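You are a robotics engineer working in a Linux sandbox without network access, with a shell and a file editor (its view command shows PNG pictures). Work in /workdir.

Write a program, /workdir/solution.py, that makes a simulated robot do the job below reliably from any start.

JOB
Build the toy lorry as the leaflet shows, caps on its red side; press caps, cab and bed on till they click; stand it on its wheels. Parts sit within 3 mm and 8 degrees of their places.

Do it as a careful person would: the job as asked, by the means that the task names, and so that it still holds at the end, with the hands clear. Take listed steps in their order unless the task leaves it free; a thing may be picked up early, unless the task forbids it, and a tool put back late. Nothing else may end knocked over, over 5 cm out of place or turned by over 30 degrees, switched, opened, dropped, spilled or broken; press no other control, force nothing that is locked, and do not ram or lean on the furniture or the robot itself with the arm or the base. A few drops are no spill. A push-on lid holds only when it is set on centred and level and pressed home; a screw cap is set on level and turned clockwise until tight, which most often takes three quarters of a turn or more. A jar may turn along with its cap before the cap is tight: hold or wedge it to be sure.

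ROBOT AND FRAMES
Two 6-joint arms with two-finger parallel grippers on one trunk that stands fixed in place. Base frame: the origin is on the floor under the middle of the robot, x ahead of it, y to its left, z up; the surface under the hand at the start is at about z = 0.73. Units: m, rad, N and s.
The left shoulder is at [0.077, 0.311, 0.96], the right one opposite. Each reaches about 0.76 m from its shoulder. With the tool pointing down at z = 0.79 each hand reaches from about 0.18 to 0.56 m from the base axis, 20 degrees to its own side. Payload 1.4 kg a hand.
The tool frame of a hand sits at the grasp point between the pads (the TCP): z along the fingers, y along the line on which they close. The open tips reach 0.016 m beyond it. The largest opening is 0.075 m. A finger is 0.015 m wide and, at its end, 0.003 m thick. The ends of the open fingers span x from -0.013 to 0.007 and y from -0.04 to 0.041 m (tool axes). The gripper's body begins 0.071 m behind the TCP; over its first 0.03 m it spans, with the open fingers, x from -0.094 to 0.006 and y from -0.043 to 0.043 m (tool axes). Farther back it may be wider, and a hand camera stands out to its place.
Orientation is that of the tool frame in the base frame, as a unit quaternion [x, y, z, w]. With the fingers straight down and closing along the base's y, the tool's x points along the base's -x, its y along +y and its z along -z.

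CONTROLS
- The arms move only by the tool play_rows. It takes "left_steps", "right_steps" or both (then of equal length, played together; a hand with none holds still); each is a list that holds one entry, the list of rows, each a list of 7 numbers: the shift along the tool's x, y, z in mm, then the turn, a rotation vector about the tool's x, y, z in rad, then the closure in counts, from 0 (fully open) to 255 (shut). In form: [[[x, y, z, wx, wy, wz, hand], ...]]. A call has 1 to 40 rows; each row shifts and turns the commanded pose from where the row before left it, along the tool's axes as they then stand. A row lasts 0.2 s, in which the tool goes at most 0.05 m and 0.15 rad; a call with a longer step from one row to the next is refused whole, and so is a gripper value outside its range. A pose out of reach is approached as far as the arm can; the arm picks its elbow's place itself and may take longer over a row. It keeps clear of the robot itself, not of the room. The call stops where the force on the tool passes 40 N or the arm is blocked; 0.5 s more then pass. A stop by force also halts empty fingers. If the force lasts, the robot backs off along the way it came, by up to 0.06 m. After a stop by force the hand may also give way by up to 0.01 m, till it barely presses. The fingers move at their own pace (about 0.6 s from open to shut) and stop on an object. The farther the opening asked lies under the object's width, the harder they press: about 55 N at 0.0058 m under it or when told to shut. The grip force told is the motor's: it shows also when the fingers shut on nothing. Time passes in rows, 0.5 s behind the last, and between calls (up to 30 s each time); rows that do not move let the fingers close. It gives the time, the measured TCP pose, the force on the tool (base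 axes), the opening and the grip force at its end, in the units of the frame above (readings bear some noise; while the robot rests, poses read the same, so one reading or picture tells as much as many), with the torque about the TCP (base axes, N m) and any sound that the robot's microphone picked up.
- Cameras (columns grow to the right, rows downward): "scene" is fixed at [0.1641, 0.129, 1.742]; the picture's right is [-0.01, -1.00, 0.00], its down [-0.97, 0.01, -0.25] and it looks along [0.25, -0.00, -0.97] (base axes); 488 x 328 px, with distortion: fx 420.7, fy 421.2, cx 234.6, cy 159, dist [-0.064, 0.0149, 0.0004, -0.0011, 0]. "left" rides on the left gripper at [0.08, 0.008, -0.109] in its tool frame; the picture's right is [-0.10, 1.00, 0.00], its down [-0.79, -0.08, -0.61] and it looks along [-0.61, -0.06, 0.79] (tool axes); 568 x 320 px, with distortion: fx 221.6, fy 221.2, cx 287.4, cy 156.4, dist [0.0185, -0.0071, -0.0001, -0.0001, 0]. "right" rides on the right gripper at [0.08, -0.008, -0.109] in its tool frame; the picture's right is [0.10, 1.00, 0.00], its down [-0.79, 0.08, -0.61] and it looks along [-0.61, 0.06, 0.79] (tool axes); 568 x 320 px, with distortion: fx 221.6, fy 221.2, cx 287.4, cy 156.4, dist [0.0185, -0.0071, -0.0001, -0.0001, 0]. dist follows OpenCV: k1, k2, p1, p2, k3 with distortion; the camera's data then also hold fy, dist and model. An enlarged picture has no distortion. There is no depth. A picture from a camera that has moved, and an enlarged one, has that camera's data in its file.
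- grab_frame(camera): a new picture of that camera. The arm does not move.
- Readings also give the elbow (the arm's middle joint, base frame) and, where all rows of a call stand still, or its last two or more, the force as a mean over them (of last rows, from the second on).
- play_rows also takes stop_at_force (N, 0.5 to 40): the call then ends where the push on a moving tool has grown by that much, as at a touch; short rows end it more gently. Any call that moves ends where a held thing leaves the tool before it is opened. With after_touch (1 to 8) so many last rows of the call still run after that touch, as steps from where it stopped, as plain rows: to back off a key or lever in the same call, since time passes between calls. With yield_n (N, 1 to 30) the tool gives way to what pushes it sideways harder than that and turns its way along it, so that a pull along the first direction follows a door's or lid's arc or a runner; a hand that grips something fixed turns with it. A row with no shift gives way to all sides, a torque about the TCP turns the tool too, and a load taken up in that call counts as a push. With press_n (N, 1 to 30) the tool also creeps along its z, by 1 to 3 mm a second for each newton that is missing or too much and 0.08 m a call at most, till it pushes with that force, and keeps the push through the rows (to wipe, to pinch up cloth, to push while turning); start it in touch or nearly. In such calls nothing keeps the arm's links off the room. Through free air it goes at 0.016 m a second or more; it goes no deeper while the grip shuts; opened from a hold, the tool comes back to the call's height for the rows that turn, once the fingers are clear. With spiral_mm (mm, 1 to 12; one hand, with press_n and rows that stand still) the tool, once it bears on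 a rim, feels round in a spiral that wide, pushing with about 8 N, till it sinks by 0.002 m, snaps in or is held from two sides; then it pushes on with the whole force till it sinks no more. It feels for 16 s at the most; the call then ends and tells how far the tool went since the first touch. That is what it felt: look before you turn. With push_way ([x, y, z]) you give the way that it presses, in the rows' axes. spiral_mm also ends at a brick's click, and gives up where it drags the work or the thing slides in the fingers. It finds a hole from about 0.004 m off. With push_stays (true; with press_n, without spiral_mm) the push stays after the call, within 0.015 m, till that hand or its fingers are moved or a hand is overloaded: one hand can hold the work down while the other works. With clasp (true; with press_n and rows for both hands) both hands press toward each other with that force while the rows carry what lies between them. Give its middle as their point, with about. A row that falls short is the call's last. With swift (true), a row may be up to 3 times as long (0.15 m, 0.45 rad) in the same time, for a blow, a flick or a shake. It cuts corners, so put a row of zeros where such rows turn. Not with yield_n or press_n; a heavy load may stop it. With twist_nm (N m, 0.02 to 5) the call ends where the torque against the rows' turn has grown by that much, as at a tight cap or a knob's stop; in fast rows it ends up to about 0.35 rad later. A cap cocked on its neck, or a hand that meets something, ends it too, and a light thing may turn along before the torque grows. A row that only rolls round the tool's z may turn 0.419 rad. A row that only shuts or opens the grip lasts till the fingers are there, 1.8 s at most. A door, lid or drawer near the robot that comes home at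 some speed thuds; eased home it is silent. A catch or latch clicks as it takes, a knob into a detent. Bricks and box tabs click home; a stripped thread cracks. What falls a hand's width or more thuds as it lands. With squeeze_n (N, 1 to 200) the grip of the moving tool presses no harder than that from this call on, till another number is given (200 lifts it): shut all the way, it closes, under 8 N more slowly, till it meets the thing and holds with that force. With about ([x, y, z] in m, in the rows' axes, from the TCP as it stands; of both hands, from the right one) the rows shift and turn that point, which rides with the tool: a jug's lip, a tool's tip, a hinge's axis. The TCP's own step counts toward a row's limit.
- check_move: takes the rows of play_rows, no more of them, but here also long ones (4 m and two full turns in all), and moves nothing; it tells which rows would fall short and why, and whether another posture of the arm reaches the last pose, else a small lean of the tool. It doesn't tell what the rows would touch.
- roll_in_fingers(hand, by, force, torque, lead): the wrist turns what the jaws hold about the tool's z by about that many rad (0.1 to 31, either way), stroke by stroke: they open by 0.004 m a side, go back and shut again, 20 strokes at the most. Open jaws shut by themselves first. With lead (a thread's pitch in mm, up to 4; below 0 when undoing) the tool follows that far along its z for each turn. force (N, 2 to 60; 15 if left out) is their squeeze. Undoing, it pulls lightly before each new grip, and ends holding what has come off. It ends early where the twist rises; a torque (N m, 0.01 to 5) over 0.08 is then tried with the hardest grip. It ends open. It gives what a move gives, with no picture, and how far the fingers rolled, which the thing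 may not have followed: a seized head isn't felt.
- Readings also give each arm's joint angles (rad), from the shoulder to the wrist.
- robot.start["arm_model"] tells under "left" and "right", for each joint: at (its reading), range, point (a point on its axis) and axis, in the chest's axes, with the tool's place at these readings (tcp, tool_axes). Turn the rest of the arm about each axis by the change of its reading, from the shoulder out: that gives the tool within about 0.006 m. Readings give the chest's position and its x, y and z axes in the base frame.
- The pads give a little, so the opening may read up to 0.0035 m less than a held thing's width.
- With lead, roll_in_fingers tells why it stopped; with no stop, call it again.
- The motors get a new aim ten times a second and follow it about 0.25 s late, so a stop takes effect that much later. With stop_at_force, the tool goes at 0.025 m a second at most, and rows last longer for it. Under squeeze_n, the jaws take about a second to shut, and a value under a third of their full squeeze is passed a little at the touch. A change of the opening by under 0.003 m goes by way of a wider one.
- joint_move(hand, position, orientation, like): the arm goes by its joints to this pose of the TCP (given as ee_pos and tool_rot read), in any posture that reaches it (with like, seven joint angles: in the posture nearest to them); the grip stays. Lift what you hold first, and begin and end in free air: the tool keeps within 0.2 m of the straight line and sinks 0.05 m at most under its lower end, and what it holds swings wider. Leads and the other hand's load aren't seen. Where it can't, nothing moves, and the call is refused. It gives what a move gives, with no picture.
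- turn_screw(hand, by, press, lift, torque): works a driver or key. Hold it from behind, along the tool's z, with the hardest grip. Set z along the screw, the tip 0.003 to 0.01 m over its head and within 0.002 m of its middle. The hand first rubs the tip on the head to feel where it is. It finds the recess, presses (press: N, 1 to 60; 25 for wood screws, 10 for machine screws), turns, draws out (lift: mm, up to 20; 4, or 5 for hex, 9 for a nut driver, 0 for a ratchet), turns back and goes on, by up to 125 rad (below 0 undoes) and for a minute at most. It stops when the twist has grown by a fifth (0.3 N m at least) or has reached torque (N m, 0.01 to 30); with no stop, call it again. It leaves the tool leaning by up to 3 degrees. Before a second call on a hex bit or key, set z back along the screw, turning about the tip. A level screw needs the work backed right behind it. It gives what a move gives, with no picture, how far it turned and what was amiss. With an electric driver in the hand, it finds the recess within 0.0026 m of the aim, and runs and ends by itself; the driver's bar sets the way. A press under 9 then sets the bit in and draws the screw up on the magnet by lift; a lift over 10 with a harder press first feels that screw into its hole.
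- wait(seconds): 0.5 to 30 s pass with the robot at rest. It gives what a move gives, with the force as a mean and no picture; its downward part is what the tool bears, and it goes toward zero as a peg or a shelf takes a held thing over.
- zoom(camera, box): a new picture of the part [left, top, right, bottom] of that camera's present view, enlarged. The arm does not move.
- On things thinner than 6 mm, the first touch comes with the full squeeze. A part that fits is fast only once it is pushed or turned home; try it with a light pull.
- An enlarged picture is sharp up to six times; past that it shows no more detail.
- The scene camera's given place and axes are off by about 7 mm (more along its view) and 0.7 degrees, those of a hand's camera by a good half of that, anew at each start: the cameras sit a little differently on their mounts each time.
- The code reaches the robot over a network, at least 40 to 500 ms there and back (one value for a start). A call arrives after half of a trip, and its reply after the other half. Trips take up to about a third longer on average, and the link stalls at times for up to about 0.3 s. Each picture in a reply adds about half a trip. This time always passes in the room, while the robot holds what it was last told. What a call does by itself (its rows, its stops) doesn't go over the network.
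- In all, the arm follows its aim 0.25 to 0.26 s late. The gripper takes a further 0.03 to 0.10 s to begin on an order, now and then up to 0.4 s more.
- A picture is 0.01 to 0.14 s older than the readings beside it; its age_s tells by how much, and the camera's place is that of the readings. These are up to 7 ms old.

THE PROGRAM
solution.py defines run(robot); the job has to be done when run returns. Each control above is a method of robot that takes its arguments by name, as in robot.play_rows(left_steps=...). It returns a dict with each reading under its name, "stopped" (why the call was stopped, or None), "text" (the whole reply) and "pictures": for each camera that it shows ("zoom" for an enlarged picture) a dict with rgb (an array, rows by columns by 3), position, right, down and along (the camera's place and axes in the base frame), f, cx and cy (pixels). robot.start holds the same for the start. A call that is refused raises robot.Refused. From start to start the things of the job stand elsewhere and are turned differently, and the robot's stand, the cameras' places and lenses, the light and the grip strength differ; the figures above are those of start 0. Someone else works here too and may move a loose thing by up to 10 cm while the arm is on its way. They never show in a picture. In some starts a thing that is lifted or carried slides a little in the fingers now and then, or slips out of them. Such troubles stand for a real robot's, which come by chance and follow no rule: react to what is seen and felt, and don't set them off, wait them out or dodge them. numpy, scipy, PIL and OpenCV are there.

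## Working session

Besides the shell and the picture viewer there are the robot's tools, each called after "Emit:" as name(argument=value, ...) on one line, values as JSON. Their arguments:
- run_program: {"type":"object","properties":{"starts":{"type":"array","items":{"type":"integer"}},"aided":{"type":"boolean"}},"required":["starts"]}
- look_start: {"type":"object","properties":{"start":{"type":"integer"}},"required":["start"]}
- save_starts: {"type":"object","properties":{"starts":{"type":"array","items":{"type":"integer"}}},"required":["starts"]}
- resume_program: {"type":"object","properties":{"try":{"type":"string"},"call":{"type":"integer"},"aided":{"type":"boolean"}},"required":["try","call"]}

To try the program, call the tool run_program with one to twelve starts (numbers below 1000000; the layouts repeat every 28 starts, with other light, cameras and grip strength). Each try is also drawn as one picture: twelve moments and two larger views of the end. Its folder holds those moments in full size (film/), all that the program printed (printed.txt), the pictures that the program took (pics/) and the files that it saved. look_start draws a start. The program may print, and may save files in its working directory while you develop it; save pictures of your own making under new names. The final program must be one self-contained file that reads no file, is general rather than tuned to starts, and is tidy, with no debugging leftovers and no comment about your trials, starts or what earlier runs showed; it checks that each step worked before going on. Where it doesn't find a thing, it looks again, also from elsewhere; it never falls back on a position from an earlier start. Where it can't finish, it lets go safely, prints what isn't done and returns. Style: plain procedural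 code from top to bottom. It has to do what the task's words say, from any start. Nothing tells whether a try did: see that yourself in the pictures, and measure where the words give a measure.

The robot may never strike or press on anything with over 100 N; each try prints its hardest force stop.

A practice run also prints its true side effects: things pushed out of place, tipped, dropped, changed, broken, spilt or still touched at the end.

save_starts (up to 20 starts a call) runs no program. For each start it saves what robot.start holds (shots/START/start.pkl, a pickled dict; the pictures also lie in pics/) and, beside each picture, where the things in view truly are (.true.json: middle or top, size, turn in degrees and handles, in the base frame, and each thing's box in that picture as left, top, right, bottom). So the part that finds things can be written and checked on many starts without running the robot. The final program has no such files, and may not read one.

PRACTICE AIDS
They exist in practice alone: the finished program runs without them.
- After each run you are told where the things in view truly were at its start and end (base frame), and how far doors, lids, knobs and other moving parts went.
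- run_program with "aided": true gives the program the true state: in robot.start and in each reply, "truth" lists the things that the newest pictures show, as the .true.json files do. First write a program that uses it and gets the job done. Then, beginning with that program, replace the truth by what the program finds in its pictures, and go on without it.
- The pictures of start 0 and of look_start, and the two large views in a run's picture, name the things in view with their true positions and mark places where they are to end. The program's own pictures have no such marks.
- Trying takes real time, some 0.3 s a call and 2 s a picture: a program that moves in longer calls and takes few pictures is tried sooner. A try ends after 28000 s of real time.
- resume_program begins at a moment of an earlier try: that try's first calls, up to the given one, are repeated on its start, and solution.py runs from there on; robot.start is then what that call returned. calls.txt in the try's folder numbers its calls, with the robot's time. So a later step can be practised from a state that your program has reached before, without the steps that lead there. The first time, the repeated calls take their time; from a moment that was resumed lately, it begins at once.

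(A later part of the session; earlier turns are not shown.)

Emit:
resume_program(try="028_start15", call=390)

```text
start 15: the program ran to its end; ended at 523 s after 15 calls; force stops 0; side effects: none; picture: runs/029_start15/film.png
truly, at the start (base frame, m): lorry chassis middle [0.345, 0.061, 0.742], turned 98.0 degrees; steel axle middle [0.6, 0.165, 0.799], turned -90.0 degrees; toy wheel middle [0.513, 0.471, 0.737], turned 42.0 degrees; short spacer middle [0.344, 0.174, 0.737], turned -61.0 degrees; toy wheel middle [0.457, 0.334, 0.737], turned -57.0 degrees; short spacer middle [0.528, 0.299, 0.737], turned 4.0 degrees; steel axle middle [0.6, 0.055, 0.799], turned -90.0 degrees; toy wheel middle [0.415, 0.246, 0.737], turned 107.0 degrees; short spacer middle [0.437, 0.185, 0.737], turned 130.0 degrees; toy wheel middle [0.715, 0.384, 0.737], turned -45.0 degrees; short spacer middle [0.39, 0.35, 0.737], turned 135.0 degrees; red cap middle [0.323, -0.059, 0.737], turned -8.0 degrees; red cap middle [0.602, -0.093, 0.737], turned 55.0 degrees; lorry cab middle [0.549, -0.069, 0.755], turned -99.0 degrees; load bed middle [0.482, 0.079, 0.744], turned 114.0 degrees
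truly, at the end (base frame, m): lorry chassis middle [0.596, 0.11, 0.798], turned 90.0 degrees; steel axle middle [0.6, 0.165, 0.799], turned -90.0 degrees; toy wheel middle [0.601, 0.165, 0.841], turned -1.0 degrees; short spacer middle [0.6, 0.055, 0.827], turned -32.0 degrees; toy wheel middle [0.6, 0.165, 0.755], turned -69.0 degrees; short spacer middle [0.6, 0.165, 0.769], turned -14.0 degrees; toy wheel middle [0.6, 0.055, 0.755], turned 125.0 degrees; short spacer middle [0.599, 0.055, 0.769], turned 114.0 degrees; toy wheel middle [0.6, 0.056, 0.841], turned -86.0 degrees; short spacer middle [0.6, 0.165, 0.827], turned 115.0 degrees; red cap middle [0.6, 0.055, 0.857], turned 25.0 degrees; red cap middle [0.602, -0.093, 0.737], turned 55.0 degrees; lorry cab middle [0.549, -0.069, 0.755], turned -99.0 degrees; load bed middle [0.482, 0.078, 0.744], turned 114.0 degrees; leaflet middle [0.793, 0.095, 0.863], turned -92.0 degrees
cap [ 0.266 -0.654] age 0.051 cam [ 0.5806 -0.2346  0.8235]
cap [ 0.246 -0.638] age 0.025 cam [ 0.5825 -0.2336  0.8231]
cap [ 0.156 -0.554] age 0.036 cam [ 0.5819 -0.2339  0.8221]
cap [ 0.078 -0.476] age 0.023 cam [ 0.5819 -0.2339  0.8221]
cap [ 0.011 -0.407] age 0.044 cam [ 0.5819 -0.2338  0.822 ]
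cap [-0.059 -0.331] age 0.041 cam [ 0.5819 -0.2338  0.822 ]
517.5 [0.234, 1.375, 0.0, 0.436, 1.028, 0.979, -0.942] [3.2, 0.8, 0.2]
cap [-0.1   -0.286] age 0.032 cam [ 0.5804 -0.2342  0.82  ]
cap [-0.101 -0.285] age 0.043 cam [ 0.5804 -0.2342  0.82  ]
519.9 [0.234, 1.375, 0.0, 0.436, 1.028, 0.979, -0.942] [2.0, 0.4, -0.1]
cap [-0.102 -0.285] age 0.044 cam [ 0.5803 -0.2341  0.82  ]
cap [-0.102 -0.285] age 0.031 cam [ 0.5803 -0.2341  0.82  ]
522.2 [0.234, 1.375, 0.0, 0.436, 1.026, 0.979, -0.942] [1.8, 0.3, -0.3]
cap [-0.103 -0.285] age 0.022 cam [ 0.5803 -0.234   0.82  ]
cap [-0.103 -0.286] age 0.043 cam [ 0.5803 -0.234   0.82  ]
```

```bash
cd /workdir && wc -l src/*.py && cat src/10_geometry.py src/20_shapes.py
```

```text
  152 src/10_geometry.py
   93 src/20_shapes.py
  196 src/30_filter.py
  199 src/40_vision.py
  108 src/50_motion.py
  124 src/55_room.py
  338 src/60_looking.py
  126 src/65_survey.py
  305 src/70_planning.py
  200 src/80_handling.py
  185 src/90_run.py
  142 src/dev.py
 2168 total
"""Builds the toy lorry on the two axles that stand in the jig, then stands it on its wheels.

The hand cameras find the parts by colour and measure them by fitting their outlines. A Kalman
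filter joins these measurements and learns on the way how far each arm truly is from its readings.
"""
import functools
import itertools

import cv2
import numpy as np
from scipy.spatial import ConvexHull
from scipy.spatial.transform import Rotation

MM = 0.001
DEG = np.pi / 180
UP = np.array([0.0, 0.0, 1.0])
HANDS = ("left", "right")


class Record:
    """Named values."""

    def __init__(self, **values):
        self.__dict__.update(values)


class Setback(Exception):
    """An attempt at a step has failed."""


# ---------------------------------------------------------------- poses


def turn_x(a):
    c, s = np.cos(a), np.sin(a)
    return np.array([[1, 0, 0], [0, c, -s], [0, s, c]])


def turn_y(a):
    c, s = np.cos(a), np.sin(a)
    return np.array([[c, 0, s], [0, 1, 0], [-s, 0, c]])


def turn_z(a):
    c, s = np.cos(a), np.sin(a)
    return np.array([[c, -s, 0], [s, c, 0], [0, 0, 1]])


def rotation(vector):
    return cv2.Rodrigues(np.array(vector, float))[0]


def rotation_vector(R):
    return Rotation.from_matrix(R).as_rotvec()


def pose(position=(0, 0, 0), R=np.eye(3)):
    T = np.eye(4)
    T[:3, :3], T[:3, 3] = R, position
    return T


def inverse(T):
    return pose(-T[:3, :3].T @ T[:3, 3], T[:3, :3].T)


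def apply(T, points):
    return np.asarray(points) @ T[:3, :3].T + T[:3, 3]


def shifted(T, shift):
    return pose(T[:3, 3] + shift, T[:3, :3])


def nudged(T, step):
    """T after a shift and a turn about its own origin, both along the axes T is given in."""
    return pose(T[:3, 3] + step[:3], rotation(step[3:]) @ T[:3, :3])


def difference(A, B):
    """The step that nudges B to A."""
    return np.r_[A[:3, 3] - B[:3, 3], rotation_vector(A[:3, :3] @ B[:3, :3].T)]


def yaw_of(T):
    return np.arctan2(T[1, 0], T[0, 0])


def leaning(position, heading, lean):
    """A tool pose with the fingers down, leaning so that they point toward the heading."""
    return pose(position, turn_z(heading) @ turn_y(np.pi - lean))


def norm(v):
    return np.linalg.norm(v, axis=-1)


# ---------------------------------------------------------------- the arms

BASE = {"left": np.array([0.06, 0.3, 0.96]), "right": np.array([0.06, -0.3, 0.96])}
OUTWARD = {"left": 1.0, "right": -1.0}
SHOULDER, UPPER_ARM, WRIST = 0.02, 0.264, 0.074
FOREARM, FOREARM_BEND = np.hypot(0.06, 0.245), np.arctan2(0.06, 0.245)
WRIST_TO_TCP = np.array([0.044, 0.0, 0.1663])
JOINT_LOW = np.array([-2.58, -1.535, 0.40, -1.535, -1.535, -2.059])
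JOINT_HIGH = np.array([2.58, 2.059, 3.054, 1.535, 1.535, 2.059])


def arm_chain(hand, q):
    """Shoulder, elbow, forearm's end, wrist frame and tool pose for six joint angles."""
    swing, tilt = turn_z(q[0]), q[1] + q[2] + q[3]
    out = swing[:, 0]
    shoulder = BASE[hand] + SHOULDER * out
    elbow = shoulder + UPPER_ARM * (np.sin(q[1]) * out + np.cos(q[1]) * UP)
    slope = q[1] + q[2] - FOREARM_BEND
    end = elbow + FOREARM * (np.sin(slope) * out + np.cos(slope) * UP)
    wrist = pose(end + WRIST * (np.sin(tilt) * out + np.cos(tilt) * UP), swing @ turn_y(tilt))
    R = wrist[:3, :3] @ turn_x(q[4]) @ turn_z(q[5])
    return shoulder, elbow, end, wrist, pose(wrist[:3, 3] + R @ WRIST_TO_TCP, R)


def tool_pose(hand, q):
    return arm_chain(hand, q)[4]


def joint_angles(hand, T, straightest=FOREARM_BEND):
    """Joint angles for a tool pose, elbow up. A pose out of reach is approached with the elbow at its straightest."""
    wrist = T[:3, 3] - T[:3, :3] @ WRIST_TO_TCP - BASE[hand]
    swing = np.arctan2(wrist[1], wrist[0])
    R = turn_z(-swing) @ T[:3, :3]
    tilt = np.arctan2(R[0, 2], R[2, 2]) % (2 * np.pi)
    out = np.hypot(wrist[0], wrist[1]) - SHOULDER - WRIST * np.sin(tilt)
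    up = wrist[2] - WRIST * np.cos(tilt)
    cosine = (out**2 + up**2 - UPPER_ARM**2 - FOREARM**2) / (2 * UPPER_ARM * FOREARM)
    bend = max(np.arccos(min(max(cosine, -1), 1)), straightest - FOREARM_BEND)
    lift = np.arctan2(out, up) - np.arctan2(FOREARM * np.sin(bend), UPPER_ARM + FOREARM * np.cos(bend))
    elbow = bend + FOREARM_BEND
    return np.array([swing, lift, elbow, tilt - lift - elbow,
                     -np.arctan2(R[1, 2], np.hypot(R[1, 0], R[1, 1])), np.arctan2(R[1, 0], R[1, 1])])


def gravity_load(hand, q):
    """Rough torques of the arm's own weight on its joints, under which the joints flex."""
    shoulder, elbow, end, wrist, tool = arm_chain(hand, q)
    middle = wrist[:3, 3]
    masses = np.array([1.3, 1.0, 0.45, 1.0])
    centres = np.array([(shoulder + elbow) / 2, (elbow + end) / 2, (end + middle) / 2, middle + 0.05 * tool[:3, 2]])
    load = np.zeros(6)
    for joint, (origin, axis) in enumerate(zip((shoulder, elbow, end, middle), wrist[:3, [1, 1, 1, 0]].T)):
        lever = masses[joint:] @ (centres[joint:] - origin)
        load[joint + 1] = 9.81 * (lever[0] * axis[1] - lever[1] * axis[0])
    return load


# ---------------------------------------------------------------- shapes
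# Everything is made of convex shapes. A shape's tone says how it stands out from what is behind it.


def shape(points, tone=None, rounding=0.0, facing=None, hollow=False):
    """A convex shape given in mm; one with a facing is a flat mark seen from that side only."""
    points = np.array(points, float) * MM
    planes = None
    if facing is None:
        planes = np.unique(ConvexHull(points).equations.round(7), axis=0) - [0, 0, 0, rounding * MM]
    return Record(points=points, tone=tone, rounding=rounding * MM, facing=facing, planes=planes,
                  middle=(points.max(0) + points.min(0)) / 2, half=np.ptp(points, axis=0) / 2 + rounding * MM,
                  is_round=len(points) > 8, is_solid=facing is None and not hollow)


def block(xs, ys, zs, tone=None, rounding=0.0, **sort):
    spans = [(low + rounding, high - rounding) for low, high in (xs, ys, zs)]
    return shape(list(itertools.product(*spans)), tone, rounding, **sort)


def ring(radius, z, x=0.0, corners=40):
    angles = np.arange(corners) * 2 * np.pi / corners
    radius = radius * (1 + np.pi**2 / (3 * corners**2))
    return np.c_[x + radius * np.cos(angles), radius * np.sin(angles), np.full(corners, z)]


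def drum(radius, low, high, tone=None, x=0.0, corners=40):
    return shape(np.r_[ring(radius, low, x, corners), ring(radius, high, x, corners)], tone)


def turned(profile, tone, rounding=0.0):
    """A shape as from a lathe, given by pairs of radius and height."""
    return shape(np.vstack([ring(radius, z, corners=24) for radius, z in profile]), tone, rounding)


def disc(radius, z, tone, x=0.0):
    return shape(ring(radius, z, x), tone, facing=UP)


TABLE_Z = 0.73
JIG_TOP, AXLE_LENGTH, AXLE_X = 18 * MM, 112 * MM, 55 * MM
CHASSIS_WIDTH, CHASSIS_DECK, AXLE_HEIGHT = 44 * MM, 18 * MM, 9 * MM
PEGS = (-63, -3, 35, 63)
PEG_LENGTH = 7 * MM
ON_DECK_X = {"cab": 53 * MM, "bed": -33 * MM}
LEAFLET_SLOPE = 62 * DEG

SHAPES = {
    "table": [],
    "fingertips": [],
    "wheel": [drum(26, 0, 14, "dark"), disc(12.7, 14, "yellow")],
    "spacer": [turned([(5.15, 0.08), (5.5, 0.43), (5.5, 13.57), (5.15, 13.92)], "dark", 0.2)],
    "cap": [turned([(6, 0), (6, 12), (5.77, 13.15), (5.12, 14.12), (4.15, 14.77), (3, 15)], "red", 0.11)],
    "chassis": [block((-85, 85), (-22, 22), (0, 18), "wood"),
                block((-42, 42), (-22, -22), (3, 15), "red", facing=(0, -1, 0))]
               + [drum(3, 18, 25, x=x, corners=8) for x in PEGS],
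    "cab": [block((-30, 30), (-23, 23), (0, 9), "blue"), block((-30, 8), (-23, 23), (9, 50), "blue", 2),
            block((8, 30), (-23, 23), (9, 27), "blue", 2)],
    "bed": [block((-50, 50), (-27, 27), (0, 28), "yellow", hollow=True)]
           + [block((-50, 50), ys, (0, 28)) for ys in ((-27, -23), (23, 27))]
           + [block(xs, (-27, 27), (0, 28)) for xs in ((-50, -46), (46, 50))],
    "jig": [block((-85, 85), (-25, 25), (0, 18), "wood"), block((-106, 106), (-11, 11), (0, 6))],
    "stack": [block((-85, 85), (-26, 26), (18, 118))],
    "stand": [block((-90, 165), (-450, 450), (810, 865)), drum(25, 865, 1700, x=-55, corners=8)],
    "axle": [turned([(2, 0), (2, 109), (0.8, 112)], "steel"), disc(6, 0, "light")],
    "leaflet": [block((-210, 210), (0, 300), (-150, 0)), block((-210, 210), (0, 300), (0, 0), "light", facing=UP)],
}
ROUND = ("wheel", "spacer", "cap", "axle")
HEIGHT = {"wheel": 14 * MM, "spacer": 14 * MM, "cap": 15 * MM, "chassis": 18 * MM, "cab": 50 * MM, "bed": 28 * MM,
          "jig": JIG_TOP}
WIDTH = {"wheel": 52 * MM, "spacer": 11 * MM, "cap": 12 * MM, "chassis": 44 * MM, "cab": 46 * MM, "bed": 54 * MM,
         "jig": 50 * MM}
LENGTH = {**WIDTH, "chassis": 170 * MM, "cab": 60 * MM, "bed": 100 * MM, "jig": 170 * MM}
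PARTS = {"wheel": 4, "cab": 1, "bed": 1, "chassis": 1, "cap": 2, "spacer": 4}

# A finger in slices along the tool's z: (z, x of its back, thickness), in mm. Its front is at x = 7.
FINGER = [(16, -4.9, 2.8), (7, -9, 4), (-8, -24, 7), (-16, -32, 9), (-34, -54, 16), (-49, -89, 22), (-56, -110, 24),
          (-71, -110, 24)]
FULL_OPENING = 75 * MM
PINCH = np.array([1.5, 0, 10]) * MM


def finger_slab(slices, side, opening, tone=None):
    half = opening / MM / 2
    return shape([(x, side * y, z) for z, back, thick in slices for x in (7, back) for y in (half, half + thick)], tone)


def gripper_shapes(opening):
    """The fingers and the body behind them, as far as they hide things from the hand's camera."""
    return [block((-94, 8), (-45, 45), (-95, -62))] + [
        finger_slab(slices, side, opening) for side in (-1, 1) for slices in (FINGER[:3], FINGER[2:5], FINGER[4:])]
```

```bash
cd /workdir && cat src/50_motion.py src/55_room.py
```

```text
# ---------------------------------------------------------------- moving an arm
# The joints are soft: each trails its aim by its friction, so aims are set relative to the readings.

STIFFNESS = np.array([80, 80, 80, 10, 10, 10])
IDLE_LAG, LAG_PER_LOAD = np.array([3.3, 3.6, 5, 4, 4.5, 4.6]) * 1e-3, np.array([0, 1.2, 1, 5.5, 4, 0]) * 1e-3


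def reading_pose(reply, hand):
    return pose(reply[hand + "_ee_pos"], Rotation.from_quat(reply[hand + "_tool_rot"]).as_matrix())


def listen(w, reply):
    w.heard += "".join(line for line in reply["text"].splitlines() if line.startswith("heard"))


def lose(w, thing, reason):
    """Forgets a thing that has to be looked for again, and gives up the attempt."""
    w.last_seen[thing.kind] = spot_under(thing)
    if thing in w.things:
        drop_thing(w, thing)
    raise Setback(f"the {thing.kind} {reason}")


def take_readings(w, reply):
    for hand, arm in w.arms.items():
        note_joints(w, arm, joint_angles(hand, reading_pose(reply, hand)))
        arm.opening, arm.force = reply[hand + "_width"], np.array(reply[hand + "_contact_force"])
        arm.joints = list(reply[hand + "_joint angles"])
    listen(w, reply)


def play(w, arm, aims):
    """Plays one row for each of these joint aims. A stop, or the loss of what the hand holds, is a setback."""
    aims = np.clip(aims, JOINT_LOW, JOINT_HIGH)
    for first in range(0, len(aims), 40):
        poses = [tool_pose(arm.hand, q) for q in [arm.aim, *aims[first:first + 40]]]
        steps = [inverse(a) @ b for a, b in zip(poses, poses[1:])]
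        rows = [[*(step[:3, 3] / MM).tolist(), *rotation_vector(step[:3, :3]).tolist(), arm.closure] for step in steps]
        reply = w.robot.play_rows(**{arm.hand + "_steps": [rows]})
        take_readings(w, reply)
        arm.aim = aims[first:first + 40][-1]
        if reply["stopped"]:
            arm.aim, arm.way, arm.adrift = arm.q, np.zeros(6), True
        for thing in children(w, arm):
            if arm.opening < 0.8 * arm.width - 2 * MM or "left the tool" in (reply["stopped"] or ""):
                lose(w, thing, "has slipped out of the fingers")
        if reply["stopped"]:
            raise Setback(reply["stopped"])


def reset_aim(w, arm):
    """After a stop the aim is known only roughly. In free air, this sets it anew."""
    T, q = tool_pose(arm.hand, arm.q), arm.q
    take_readings(w, w.robot.joint_move(hand=arm.hand, position=T[:3, 3].tolist(), like=arm.joints,
                                        orientation=Rotation.from_matrix(T[:3, :3]).as_quat().tolist()))
    arm.aim, arm.way, arm.adrift = q, np.zeros(6), False


def between(hand, a, b, stride):
    """Joint angles from after a up to b, so spaced that the tool goes at most stride from one to the next."""
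    poses = [tool_pose(hand, q) for q in np.linspace(a, b, 7)]
    fastest = np.max([[norm(d[:3]), norm(d[3:])] for d in map(difference, poses[1:], poses)], 0)
    return list(np.linspace(a, b, 2 + int(6 * max(fastest / (stride, 0.13))))[1:])


def friction_lag(arm, q):
    return IDLE_LAG + LAG_PER_LOAD * abs(gravity_load(arm.hand, q))


def follow(w, arm, places):
    """Leads the joint readings through these places."""
    aims, last = [arm.aim], arm.q
    lead = (arm.aim - arm.q) / friction_lag(arm, arm.q)
    for place in places:
        way = np.where(abs(place - last) > 1e-3, np.sign(place - last), arm.way)
        kept = np.exp(-abs(place - last) / 0.3)
        lead = np.where(way == arm.way, kept * lead + (1 - kept) * way, 1.1 * way + 0.25 * lead)
        aims += between(arm.hand, aims[-1], place + lead * friction_lag(arm, place), 40 * MM)
        arm.way, last = way, place
    play(w, arm, aims[1:])


def glide(w, arm, *goals):
    """Moves the tool along straight lines through these true poses."""
    poses = []
    for start, goal in zip((where(arm),) + goals, goals):
        step = difference(goal, start)
        count = 1 + int(max(norm(step[:3]) / (10 * MM), norm(step[3:]) / 0.1))
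        poses += [nudged(start, step * share) for share in np.linspace(0, 1, count + 1)[1:]]
    follow(w, arm, [reading_for(arm, joints_toward(arm, T)) for T in poses])


def push_down(w, arm, force):
    """Sets the joint aims so far beyond where the joints are that the pinch point pushes down with this force."""
    heights = [apply(tool_pose(arm.hand, true_joints(arm) + step), PINCH)[2] for step in np.eye(6) * 1e-5]
    levers = (heights - apply(where(arm), PINCH)[2]) / 1e-5
    aim = arm.q - force * levers / STIFFNESS
    arm.way = np.zeros(6)
    play(w, arm, between(arm.hand, arm.aim, aim, 10 * MM) + [aim])


def set_opening(w, arm, opening):
    closure = int(np.clip(round(255 * (1 - opening / FULL_OPENING)), 0, 255))
    if closure != arm.closure:
        arm.closure = closure
        play(w, arm, [arm.aim] * 2)


# ---------------------------------------------------------------- keeping clear of things
# The arm and its load are spheres (x, y, z, radius); all else is boxes with rounded upright edges.

PARKED = np.array([0.6, 0.0, 1.6, 1.3, 0.0, 0.0])
ROOM_TO_TRAVEL, ROOM_TO_WORK, ROOM_TO_TOUCH = 22 * MM, 12 * MM, 2.5 * MM


@functools.lru_cache(None)
def hand_spheres(opening_mm):
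    depths, backs, thicknesses = np.array(FINGER[::-1]).T
    spheres = []
    for z in (14.6, 10, 5, 0, -6, -12, -19, -27, -36, -46, -58):
        back, r = np.interp(z, depths, backs), np.interp(z, depths, thicknesses) / 2
        spheres += [(x, side * (opening_mm / 2 + r), z, r) for side in (-1, 1)
                    for x in np.linspace(7 - r, back + r, 3 if z > 0 else 6)]
    spheres += [(x, y, -84, 15) for x in np.linspace(-82, -6, 6) for y in np.linspace(-32, 32, 5)]
    spheres += [(-44, 0, z, 38) for z in (-115, -140)] + [(89, y, -121, 15) for y in (-8, 8)]
    spheres += [(x, 0, -140 + 0.2 * x, 16) for x in (0, 20, 40, 60)]
    return np.array(spheres) * MM


def load_spheres(w, thing, T):
    """Points on a thing, and on all that sits on it, were it at the pose T."""
    spheres = []
    for member in family(w, thing):
        for s in member.shapes:
            grid = itertools.product(*[np.linspace(-h, h, 2 + int(h / (10 * MM))) for h in s.half])
            points = s.points[::1 + len(s.points) // 24] if s.is_round else s.middle + np.array(list(grid))
            spheres += list(apply(T @ inverse(where(thing)) @ where(member), points))
    return np.pad(spheres, ((0, 0), (0, 1)))


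def tool_spheres(w, arm):
    loads = [load_spheres(w, thing, thing.T) for thing in children(w, arm)]
    return np.vstack([hand_spheres(round(arm.opening / MM))] + loads)


def arm_spheres(hand, q, on_tool):
    shoulder, elbow, end, wrist, tool = arm_chain(hand, q)
    links = np.r_[np.linspace(elbow, end, 6), [wrist[:3, 3], (shoulder + elbow) / 2]]
    return np.r_[np.c_[links, np.array([48] + [37] * 5 + [48, 48]) * MM], np.c_[apply(tool, on_tool[:, :3]), on_tool[:, 3]]]


def obstacles(w, arm, room, near=(), without=()):
    """All that the arm can hit and the room to leave around it; the things in `near` need hardly any."""
    skipped = [member for thing in children(w, arm) + list(without) for member in family(w, thing)]
    touched = [member for thing in near if thing is not w.table for member in family(w, thing)]
    boxes = [(pose((0, 0, TABLE_Z - 1)), (2, 2, 1), 0, ROOM_TO_TOUCH if near else room)]
    for thing in w.things:
        needed = ROOM_TO_TOUCH if thing in touched else room + (15 * MM if thing.kind == "leaflet" else 0)
        boxes += [(where(thing) @ pose(s.middle), s.half, s.half[0] * s.is_round, needed)
                  for s in thing.shapes if s.is_solid and thing not in skipped]
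    for other in w.arms.values():
        if other is not arm and not near:
            bulk = np.array([(-44, 0, -80, 85), (0, 0, -10, 45), (80, 0, -121, 35)]) * MM
            boxes += [(pose(s[:3]), s[[3, 3, 3]], s[3], room) for s in arm_spheres(other.hand, true_joints(other), bulk)]
    poses, halves, corners, rooms = (np.array(column, float) for column in zip(*boxes))
    return Record(poses=poses, halves=halves[:, None], corners=corners[:, None], rooms=rooms)


def freedom(scene, spheres):
    """For each obstacle, the gap to the nearest sphere as a share of the room it should have."""
    out = abs((spheres[:, :3] - scene.poses[:, None, :3, 3]) @ scene.poses[:, :3, :3]) - scene.halves
    x, y, z = out[..., 0] + scene.corners, out[..., 1] + scene.corners, out[..., 2]
    side = np.hypot(np.maximum(x, 0), np.maximum(y, 0)) + np.minimum(np.maximum(x, y), 0) - scene.corners
    gaps = np.hypot(np.maximum(side, 0), np.maximum(z, 0)) + np.minimum(np.maximum(side, z), 0)
    return (gaps - spheres[:, 3]).min(1) / scene.rooms


def ways_out(arm, q):
    """Lists of joint angles that lead from q up into free air."""
    T = tool_pose(arm.hand, q)
    inward = -turn_z(q[0])[:, 0]
    steps = [0.05 * UP, 0.1 * UP, 0.06 * UP + 0.05 * inward, -0.06 * T[:3, 2], 0.12 * UP + 0.1 * inward]
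    raised = [np.clip(joints_toward(arm, shifted(T, step)), JOINT_LOW + 0.04, JOINT_HIGH - 0.04) for step in steps]
    tucked = np.r_[q[0], PARKED[1:3], np.clip(q[1:4].sum() - PARKED[1:3].sum(), -1.3, 1.3), q[4:]]
    return [[]] + [[r] for r in raised] + [[r, tucked] for r in raised[:4]]


def travel(w, arm, goal):
    """Takes the arm through free air to these true joint angles, by the shortest route that leaves room."""
    scene, on_tool, start = obstacles(w, arm, ROOM_TO_TRAVEL), tool_spheres(w, arm), true_joints(arm)
    ends = [(arm_spheres(arm.hand, q, on_tool[:1])[-1, :3], freedom(scene, arm_spheres(arm.hand, q, on_tool)))
            for q in (start, goal)]

    @functools.lru_cache(None)
    def lack(a, b):
        worst = 0
        for q in between(arm.hand, np.array(a), np.array(b), 20 * MM):
            spheres = arm_spheres(arm.hand, q, on_tool)
            wanted = np.min([free - 0.1 + norm(spheres[8, :3] - place) / 0.2 for place, free in ends], 0)
            worst = max(worst, (np.minimum(wanted, 1) - freedom(scene, spheres)).max())
            if worst > 0.7:
                return np.inf
        return worst

    routes = [[start] + out + back[::-1] + [goal] for out in ways_out(arm, start) for back in ways_out(arm, goal)]
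    _, route = cheapest([(norm(np.diff(route, axis=0)).sum(), route) for route in routes],
                        lambda route: 20 * max(lack(tuple(a), tuple(b)) for a, b in zip(route, route[1:])))
    if route is None:
        raise Setback(f"the {arm.hand} arm finds no free way")
    follow(w, arm, [reading_for(arm, q) for q in route[1:]])
    if arm.adrift:
        reset_aim(w, arm)


def cheapest(options, further):
    """The lowest total cost and its item, among (cost, item) pairs whose further cost takes time to work out."""
    best = (np.inf, None)
    for cost, item in sorted(options, key=lambda option: option[0]):
        if cost >= best[0]:
            break
        cost += further(item)
        if cost < best[0]:
            best = (cost, item)
    return best


def park(w, arm):
    goal = PARKED * [OUTWARD[arm.hand], 1, 1, 1, 1, 1]
    if norm(true_joints(arm) - goal) > 0.2:
        travel(w, arm, goal)
```

```bash
cd /workdir && cat src/30_filter.py src/40_vision.py
```

```text
# ---------------------------------------------------------------- what is known: a Kalman filter
# Each arm has 24 unknowns: joint offsets, joint flex, a passing joint error and the camera's seat.
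# Each thing has 6: its pose on its parent, which is another thing or a hand.

OFFSET, FLEX, PASSING, SEAT = (slice(6 * k, 6 * k + 6) for k in range(4))
PASSING_SPREAD = np.array([3.0, 3.0, 3.0, 3.5, 3.5, 3.5]) * 1e-3
PASSING_TRAVEL = np.array([0.01, 0.3, 0.3, 0.3, 0.05, 0.05])
ARM_SPREAD = np.r_[np.array([1.2, 2.5, 2.5, 2.5, 2.0, 2.0]) * DEG, np.array([0, 2, 3.5, 10, 10, 0]) * 1e-3,
                   PASSING_SPREAD, np.array([3, 3, 7]) * MM, [0.35 * DEG] * 3]


def spread(shift, turn):
    """Six standard deviations from shifts in mm and turns in degrees."""
    return np.r_[np.broadcast_to(shift, 3) * MM, np.broadcast_to(turn, 3) * DEG]


def lying_spread(kind, T):
    """How little is known of a thing that rests somewhere near T on the table."""
    return spread((50, 50, 0.1), (0.1, 0.1, 0 if kind in ROUND and abs(T[2, 2]) > 0.9 else 15))


def cross_matrix(v):
    return np.array([[0, -v[2], v[1]], [v[2], 0, -v[0]], [-v[1], v[0], 0]])


def to_twist(origin, axes):
    """Maps a step about origin, along axes, to a twist of the base frame."""
    return np.block([[axes, cross_matrix(origin) @ axes], [np.zeros((3, 3)), axes]])


def start_filter(w):
    """The joint offsets may be large, but they leave the tool near its reading in a usual posture."""
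    w.P = np.diag(np.r_[ARM_SPREAD, ARM_SPREAD]**2)
    for hand, arm in w.arms.items():
        usual = leaning((0.4, 0.15 * OUTWARD[hand], 0.85), 0, 0)
        J = np.linalg.solve(to_twist(usual[:3, 3], np.eye(3)), tool_twists(w, arm, joint_angles(hand, usual)))[:3]
        learn(w, J, np.eye(3) / (10 * MM)**2, np.zeros(3))


def rows_of(w, thing):
    first = 48 + 6 * w.things.index(thing)
    return np.arange(first, first + 6)


def add_thing(w, kind, parent, T, deviations):
    thing = Record(kind=kind, parent=parent, T=T, shapes=SHAPES[kind], seen=0, missed=0, direction=0)
    w.things.append(thing)
    w.P = np.pad(w.P, (0, 6))
    w.P[-6:, -6:] = np.diag(deviations**2)
    return thing


def drop_thing(w, thing):
    for child in children(w, thing):
        drop_thing(w, child)
    rows = rows_of(w, thing)
    w.P = np.delete(np.delete(w.P, rows, 0), rows, 1)
    w.things.remove(thing)


def children(w, parent):
    return [thing for thing in w.things if thing.parent is parent]


def family(w, thing):
    return [thing] + [member for child in children(w, thing) for member in family(w, child)]


def base_of(w, thing):
    """What carries the thing and is itself on the table or in a hand, or else the thing itself."""
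    return thing if thing is w.table or thing.parent.kind in ("table", "arm") else base_of(w, thing.parent)


def loose(w, kind):
    return [thing for thing in children(w, w.table) if thing.kind == kind]


def joint_error(arm, q):
    return arm.x[OFFSET] + arm.x[FLEX] * gravity_load(arm.hand, q) + arm.x[PASSING]


def true_joints(arm):
    return arm.q + joint_error(arm, arm.q)


def where(item):
    """The best estimate of a thing's or a tool's true pose."""
    if item is None:
        return np.eye(4)
    if item.kind == "arm":
        return tool_pose(item.hand, true_joints(item))
    return where(item.parent) @ item.T


def spot_under(thing):
    return np.r_[where(thing)[:2, 3], TABLE_Z]


def corners_of(thing, T):
    return apply(T, np.vstack([s.points for s in thing.shapes]))


def reading_for(arm, true):
    """The joint readings at which the joints truly have these angles."""
    return true - joint_error(arm, true - arm.x[OFFSET])


def joints_toward(arm, T):
    """The true joint angles that bring the tool to T, or as near to it as the elbow allows."""
    return joint_angles(arm.hand, T, JOINT_LOW[2] + 0.035 + max(arm.x[OFFSET][2], 0))


def camera_pose(arm):
    return where(arm) @ arm.mount @ nudged(np.eye(4), arm.x[SEAT])


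def tool_twists(w, arm, q):
    true = q + joint_error(arm, q)
    T = tool_pose(arm.hand, true)
    steps = [difference(tool_pose(arm.hand, true + 1e-5 * e), T) / 1e-5 for e in np.eye(6)]
    joints = to_twist(T[:3, 3], np.eye(3)) @ np.transpose(steps)
    J = np.zeros((6, len(w.P)))
    J[:, arm.rows[:18]] = np.hstack([joints, joints * gravity_load(arm.hand, q), joints])
    return J


def twists(w, item):
    """How a thing's or a tool's pose depends on the unknowns."""
    if item is None:
        return np.zeros((6, len(w.P)))
    if item.kind == "arm":
        return tool_twists(w, item, item.q)
    J = twists(w, item.parent)
    J[:, rows_of(w, item)] = to_twist(where(item)[:3, 3], where(item.parent)[:3, :3])
    return J


def camera_twists(w, arm):
    J, C = twists(w, arm), camera_pose(arm)
    J[:, arm.rows[SEAT]] = to_twist(C[:3, 3], C[:3, :3])
    return J


def note_joints(w, arm, q):
    """Takes new joint readings; the passing error fades with the way gone."""
    way = abs(q - arm.q) + 0.01 * norm(q - arm.q)
    kept = np.exp(-np.maximum(way / PASSING_TRAVEL, norm(q - arm.q) / 0.6))
    rows = arm.rows[PASSING]
    arm.q = q
    arm.x[PASSING] *= kept
    w.P[rows] *= kept[:, None]
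    w.P[:, rows] *= kept
    w.P[rows, rows] += (1 - kept**2) * PASSING_SPREAD**2


def loosen(w, thing, deviations, axes=np.eye(3)):
    """The thing may have moved on its parent by about so much, along the parent's axes or the given ones."""
    rows, steps = rows_of(w, thing), np.kron(np.eye(2), axes) * deviations
    w.P[np.ix_(rows, rows)] += steps @ steps.T


def play_of(w, thing):
    """How far the thing may be from its estimated place on its parent."""
    return 4 * np.sqrt(np.diag(w.P)[rows_of(w, thing)[:3]].max())


def seat(w, thing, parent, T, deviations):
    """The thing is known to sit on parent at T."""
    rows = rows_of(w, thing)
    w.P[rows], w.P[:, rows] = 0, 0
    thing.parent, thing.T = parent, T
    loosen(w, thing, deviations)


def hand_over(w, thing, parent):
    """The thing stays where it is and from now on moves with parent."""
    T, frame, rows = where(thing), where(parent), rows_of(w, thing)
    A = np.eye(len(w.P))
    A[rows] = np.linalg.solve(to_twist(T[:3, 3], frame[:3, :3]), twists(w, thing) - twists(w, parent))
    w.P = A @ w.P @ A.T
    thing.parent, thing.T = parent, inverse(frame) @ T


def learn(w, J, weight, pull):
    """Takes in a measurement of J times the unknowns, given as an information matrix and vector."""
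    PJ = w.P @ J.T
    gain = PJ @ np.linalg.inv(np.eye(len(J)) + weight @ J @ PJ)
    step = gain @ pull
    w.P -= gain @ weight @ PJ.T
    w.P = (w.P + w.P.T) / 2
    for arm in w.arms.values():
        arm.x += step[arm.rows]
    for thing, own in zip(w.things, step[48:].reshape(-1, 6)):
        thing.T = nudged(thing.T, own)


# ---------------------------------------------------------------- measuring in pictures

CUES = {"dark": ("dark", "grey"), "steel": ("dark", "light")}


def tone_of(tone, rgb):
    """A number that is higher on a shape of that tone than around it."""
    r, g, b = rgb[..., 0], rgb[..., 1], rgb[..., 2]
    if tone in ("dark", "light"):
        return (-0.5 if tone == "dark" else 0.5) * np.log((r + g + b) / 3 + 12)
    if tone == "grey":
        return -abs(tone_of("wood", rgb))
    more, less = {"yellow": (g, b), "wood": (r, b), "red": (r, g), "blue": (b, r)}[tone]
    return (more - less) / (more + less + 20)


def pixels(view, points):
    return points[..., :2] / points[..., 2:] * view.f + view.centre


def rays(view, uv):
    uv = np.asarray(uv, float)
    return np.concatenate([(uv - view.centre) / view.f, np.ones(uv.shape[:-1] + (1,))], -1)


def on_level(view, uv, z):
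    """Where the sight lines through these pixels meet the level z, in the base frame."""
    C = camera_pose(view.arm)
    along = rays(view, uv) @ C[:3, :3].T
    return C[:3, 3] + along * (z - C[2, 3]) / np.minimum(along[..., 2:], -1e-3)


def in_view(view, uv, margin):
    return np.all((uv > margin) & (uv < np.array(view.rgb.shape[1::-1]) - 1 - margin), axis=-1)


def colours(view, uv):
    grid = uv.reshape(len(uv), -1, 2).astype(np.float32)
    return cv2.remap(view.rgb, grid, None, cv2.INTER_LINEAR, borderMode=cv2.BORDER_REPLICATE).reshape(*uv.shape[:-1], 3)


def solids_in_view(w, view, but):
    """The planes, in the camera's frame, of all that may hide the thing `but`."""
    to_camera = inverse(camera_pose(view.arm))
    bodies = [(where(t), t.shapes, 0.3 * MM) for t in w.things if t is not but]
    if but.kind != "fingertips":
        bodies.append((where(view.arm), gripper_shapes(view.opening), 0.6 * MM))
    return [s.planes @ inverse(to_camera @ T) - [0, 0, 0, margin]
            for T, shapes, margin in bodies for s in shapes if s.planes is not None]


def crossed(points, planes, reach=0.993):
    """Which sight lines pass through the convex solid before reach times the way to the points."""
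    slope = points @ planes[:, :3].T
    meet = -planes[:, 3] / np.where(abs(slope) < 1e-12, 1e-12, slope)
    enter = np.where(slope < 0, meet, 0).max(1, initial=0)
    return enter < np.where(slope >= 0, meet, reach).min(1, initial=reach)


def shape_outline(view, s, M):
    """Points on the outline of one shape at the pose M in the camera's frame, and outward normals in the picture."""
    corners = apply(M, s.points)
    if corners[:, 2].min() < 0.01:
        return None
    if s.facing is not None and M[:3, :3] @ s.facing @ corners.mean(0) > -0.15 * norm(corners.mean(0)):
        return None
    uv = pixels(view, corners)
    order = cv2.convexHull(uv.astype(np.float32), returnPoints=False).ravel()
    ahead = np.roll(order, -1)
    side = uv[ahead] - uv[order]
    ends = np.cumsum(norm(side))
    if s.facing is not None and ends[-1] < 30:
        return None
    count = int(np.clip(ends[-1] / 4, 12, 240))
    along = (np.arange(count) + 0.5) * ends[-1] / count
    k = np.searchsorted(ends, along)
    share = (1 - (ends[k] - along) / norm(side[k]))[:, None]
    near, far = corners[order[k]], corners[ahead[k]]
    share = share * near[:, 2:] / (share * near[:, 2:] + (1 - share) * far[:, 2:])
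    points = near + share * (far - near)
    normals = side[k][:, ::-1] * [1, -1] / norm(side[k])[:, None]
    outward = np.c_[normals, -np.sum(normals * points[:, :2], 1) / points[:, 2]]
    return points + s.rounding * outward / norm(outward)[:, None], normals


def outline(view, thing, M, solids):
    """The visible outline: points, normals and which shape each belongs to; and the share that is visible."""
    found, total = [], 0
    own = [(s, s.planes @ inverse(M)) for s in thing.shapes if s.planes is not None]
    for number, s in enumerate(thing.shapes):
        drawn = s.tone and shape_outline(view, s, M)
        if not drawn:
            continue
        points, normals = drawn
        beside = [rays(view, pixels(view, points) + k * normals) * points[:, 2:] for k in (-2, 2)]
        keep = np.ones(len(points), bool)
        for other, planes in own:
            if other is not s and s.facing is None:
                keep &= ~crossed(beside[1], planes, 9)
        total += keep.sum()
        keep &= in_view(view, pixels(view, points), 4)
        for planes in solids:
            keep &= ~crossed(beside[1], planes) & ~crossed(beside[0], planes, 0.97)
        found.append((points[keep], normals[keep], np.full(keep.sum(), number)))
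    if not found:
        return np.zeros((0, 3)), np.zeros((0, 2)), np.zeros(0, int), 0.0
    points, normals, numbers = (np.concatenate(part) for part in zip(*found))
    return points, normals, numbers, len(points) / max(total, 1)


def edge_profiles(view, thing, points, normals, numbers, reach):
    """Across each outline point, from -reach to reach pixels: how like its edge it looks, and the colour slope."""
    across = np.arange(-reach - 2, reach + 3)[:, None, None] * normals[:, None, None]
    along = np.array([-1.5, 0, 1.5])[:, None] * (normals[:, ::-1] * [1, -1])[:, None, None]
    rgb = colours(view, pixels(view, points)[:, None, None] + across + along).mean(2)
    score = np.zeros((len(points), 2 * reach + 1))
    for number in np.unique(numbers):
        tone, own = thing.shapes[number].tone, numbers == number
        level = np.array([tone_of(cue, rgb[own]) for cue in CUES.get(tone, [tone])])
        score[own] = (level[..., :-4] + 2 * level[..., 1:-3] - 2 * level[..., 3:-1] - level[..., 4:]).max(0) / 3
    slope = norm(rgb[:, 3:-1] - rgb[:, 1:-3])
    return np.maximum(score, 0) / (abs(score) + 0.08), slope


def best_shift(score, normals, reach):
    """The shift in the picture that lays the most outline points on edges."""
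    steps = np.arange(-reach, reach + 1)
    shifts = np.stack(np.meshgrid(steps, steps), -1).reshape(-1, 2)
    shifts = shifts[norm(shifts) <= reach]
    places = np.rint(shifts @ normals.T).astype(int) + reach
    total = score[np.arange(len(normals)), places].mean(1) * (1 - 0.15 * (norm(shifts) / reach)**2)
    return shifts[total.argmax()]


def nearest_edges(score, slope, expected, width):
    """For each outline point the offset of its edge, to a fraction of a pixel, and the edge's strength."""
    reach = score.shape[1] // 2
    offsets, rows = np.arange(-reach, reach + 1), np.arange(len(score))
    peak = (score * np.exp(-0.5 * ((offsets - expected[:, None]) / width)**2)).argmax(1)
    strength = score[rows, peak]
    peak = np.where(abs(offsets - offsets[peak, None]) <= 1, slope * (score + 0.1), -1)[:, 1:-1].argmax(1) + 1
    before, top, after = (slope[rows, peak + k] for k in (-1, 0, 1))
    fraction = 0.5 * (before - after) / np.minimum(before + after - 2 * top, -1e-6)
    return offsets[peak] + np.clip(fraction, -1, 1), strength


def edge_equations(view, thing, M, points, normals, numbers):
    """How each edge offset changes with a step of M, and with a bias in the size of its shape."""
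    along = np.c_[normals, -np.sum(normals * points[:, :2], 1) / points[:, 2]] * view.f / points[:, 2:]
    return np.hstack([along, np.cross(points - M[:3, 3], along), np.eye(len(thing.shapes))[numbers]])


def fit(w, view, thing, start=None, reach=None):
    """Fits a thing's outline to the picture, from its estimated pose or from start. None if it is hidden."""
    C = camera_pose(view.arm)
    expected = inverse(C) @ where(thing)
    M = expected if start is None else inverse(C) @ start
    J = np.linalg.solve(to_twist(where(thing)[:3, 3], C[:3, :3]), twists(w, thing) - camera_twists(w, view.arm))
    noise = spread(0.1 + 0.25 * norm(M[:3, 3]) / MM / view.f, 0.12)**2
    doubt = J @ w.P @ J.T + np.diag(noise)
    if reach is None:
        reach = 3 + 3 * view.f * np.sqrt(np.trace(doubt[:3, :3])) / norm(M[:3, 3])
    solids = solids_in_view(w, view, thing)
    prior = np.eye(6 + len(thing.shapes)) / (0.5**2 + (0.1 * MM * view.f / norm(M[:3, 3]))**2)
    prior[:6, :6] = np.linalg.inv(doubt)
    for width in (None, 4, 2.5, 1.5, 1.5):
        points, normals, numbers, share = outline(view, thing, M, solids)
        if len(points) < 8:
            return None
        span = int(2 * width + 1 if width else np.clip(reach, 4, 45))
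        score, slope = edge_profiles(view, thing, points, normals, numbers, span)
        guess = np.zeros(len(points)) if width else normals @ best_shift(score, normals, span)
        width = width or np.clip(span / 4, 2, 6)
        offsets, strength = nearest_edges(score, slope, guess, width)
        A = edge_equations(view, thing, M, points, normals, numbers)
        gone = np.r_[difference(M, expected), np.zeros(len(thing.shapes))]
        for _ in range(4):
            trust = strength**2 / (1 + ((offsets - guess) / (0.5 * width))**2)**2 / 0.45**2
            step = np.linalg.solve(A.T * trust @ A + prior, A.T @ (trust * offsets) - prior @ gone)
            guess = A @ step
        linear_about, M = M, nudged(M, step[:6])
    H, pull = A.T * trust @ A, A.T @ (trust * offsets)
    blend = H[:6, 6:] @ np.linalg.inv(H[6:, 6:] + prior[6:, 6:])
    weight = H[:6, :6] - blend @ H[6:, :6]
    pull = pull[:6] - blend @ pull[6:] + weight @ difference(linear_about, expected)
    soften = np.linalg.inv(np.eye(6) + weight * noise)
    agree = (abs(offsets - guess) < 1.2) & (strength > 0.3)
    moved = difference(M, expected)
    return Record(J=J, weight=soften @ weight, pull=soften @ pull, pose=C @ M, share=share, count=len(agree),
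                  agreeing=agree.sum(), support=agree.mean(), merit=2 * agree.sum() - len(agree),
                  surprise=np.sqrt(moved @ prior[:6, :6] @ moved),
                  contrast=np.percentile(strength[numbers == numbers[0]], 25))


def accept(w, thing, found):
    learn(w, found.J, found.weight, found.pull)
    thing.seen, thing.missed = thing.seen + 1, 0
```

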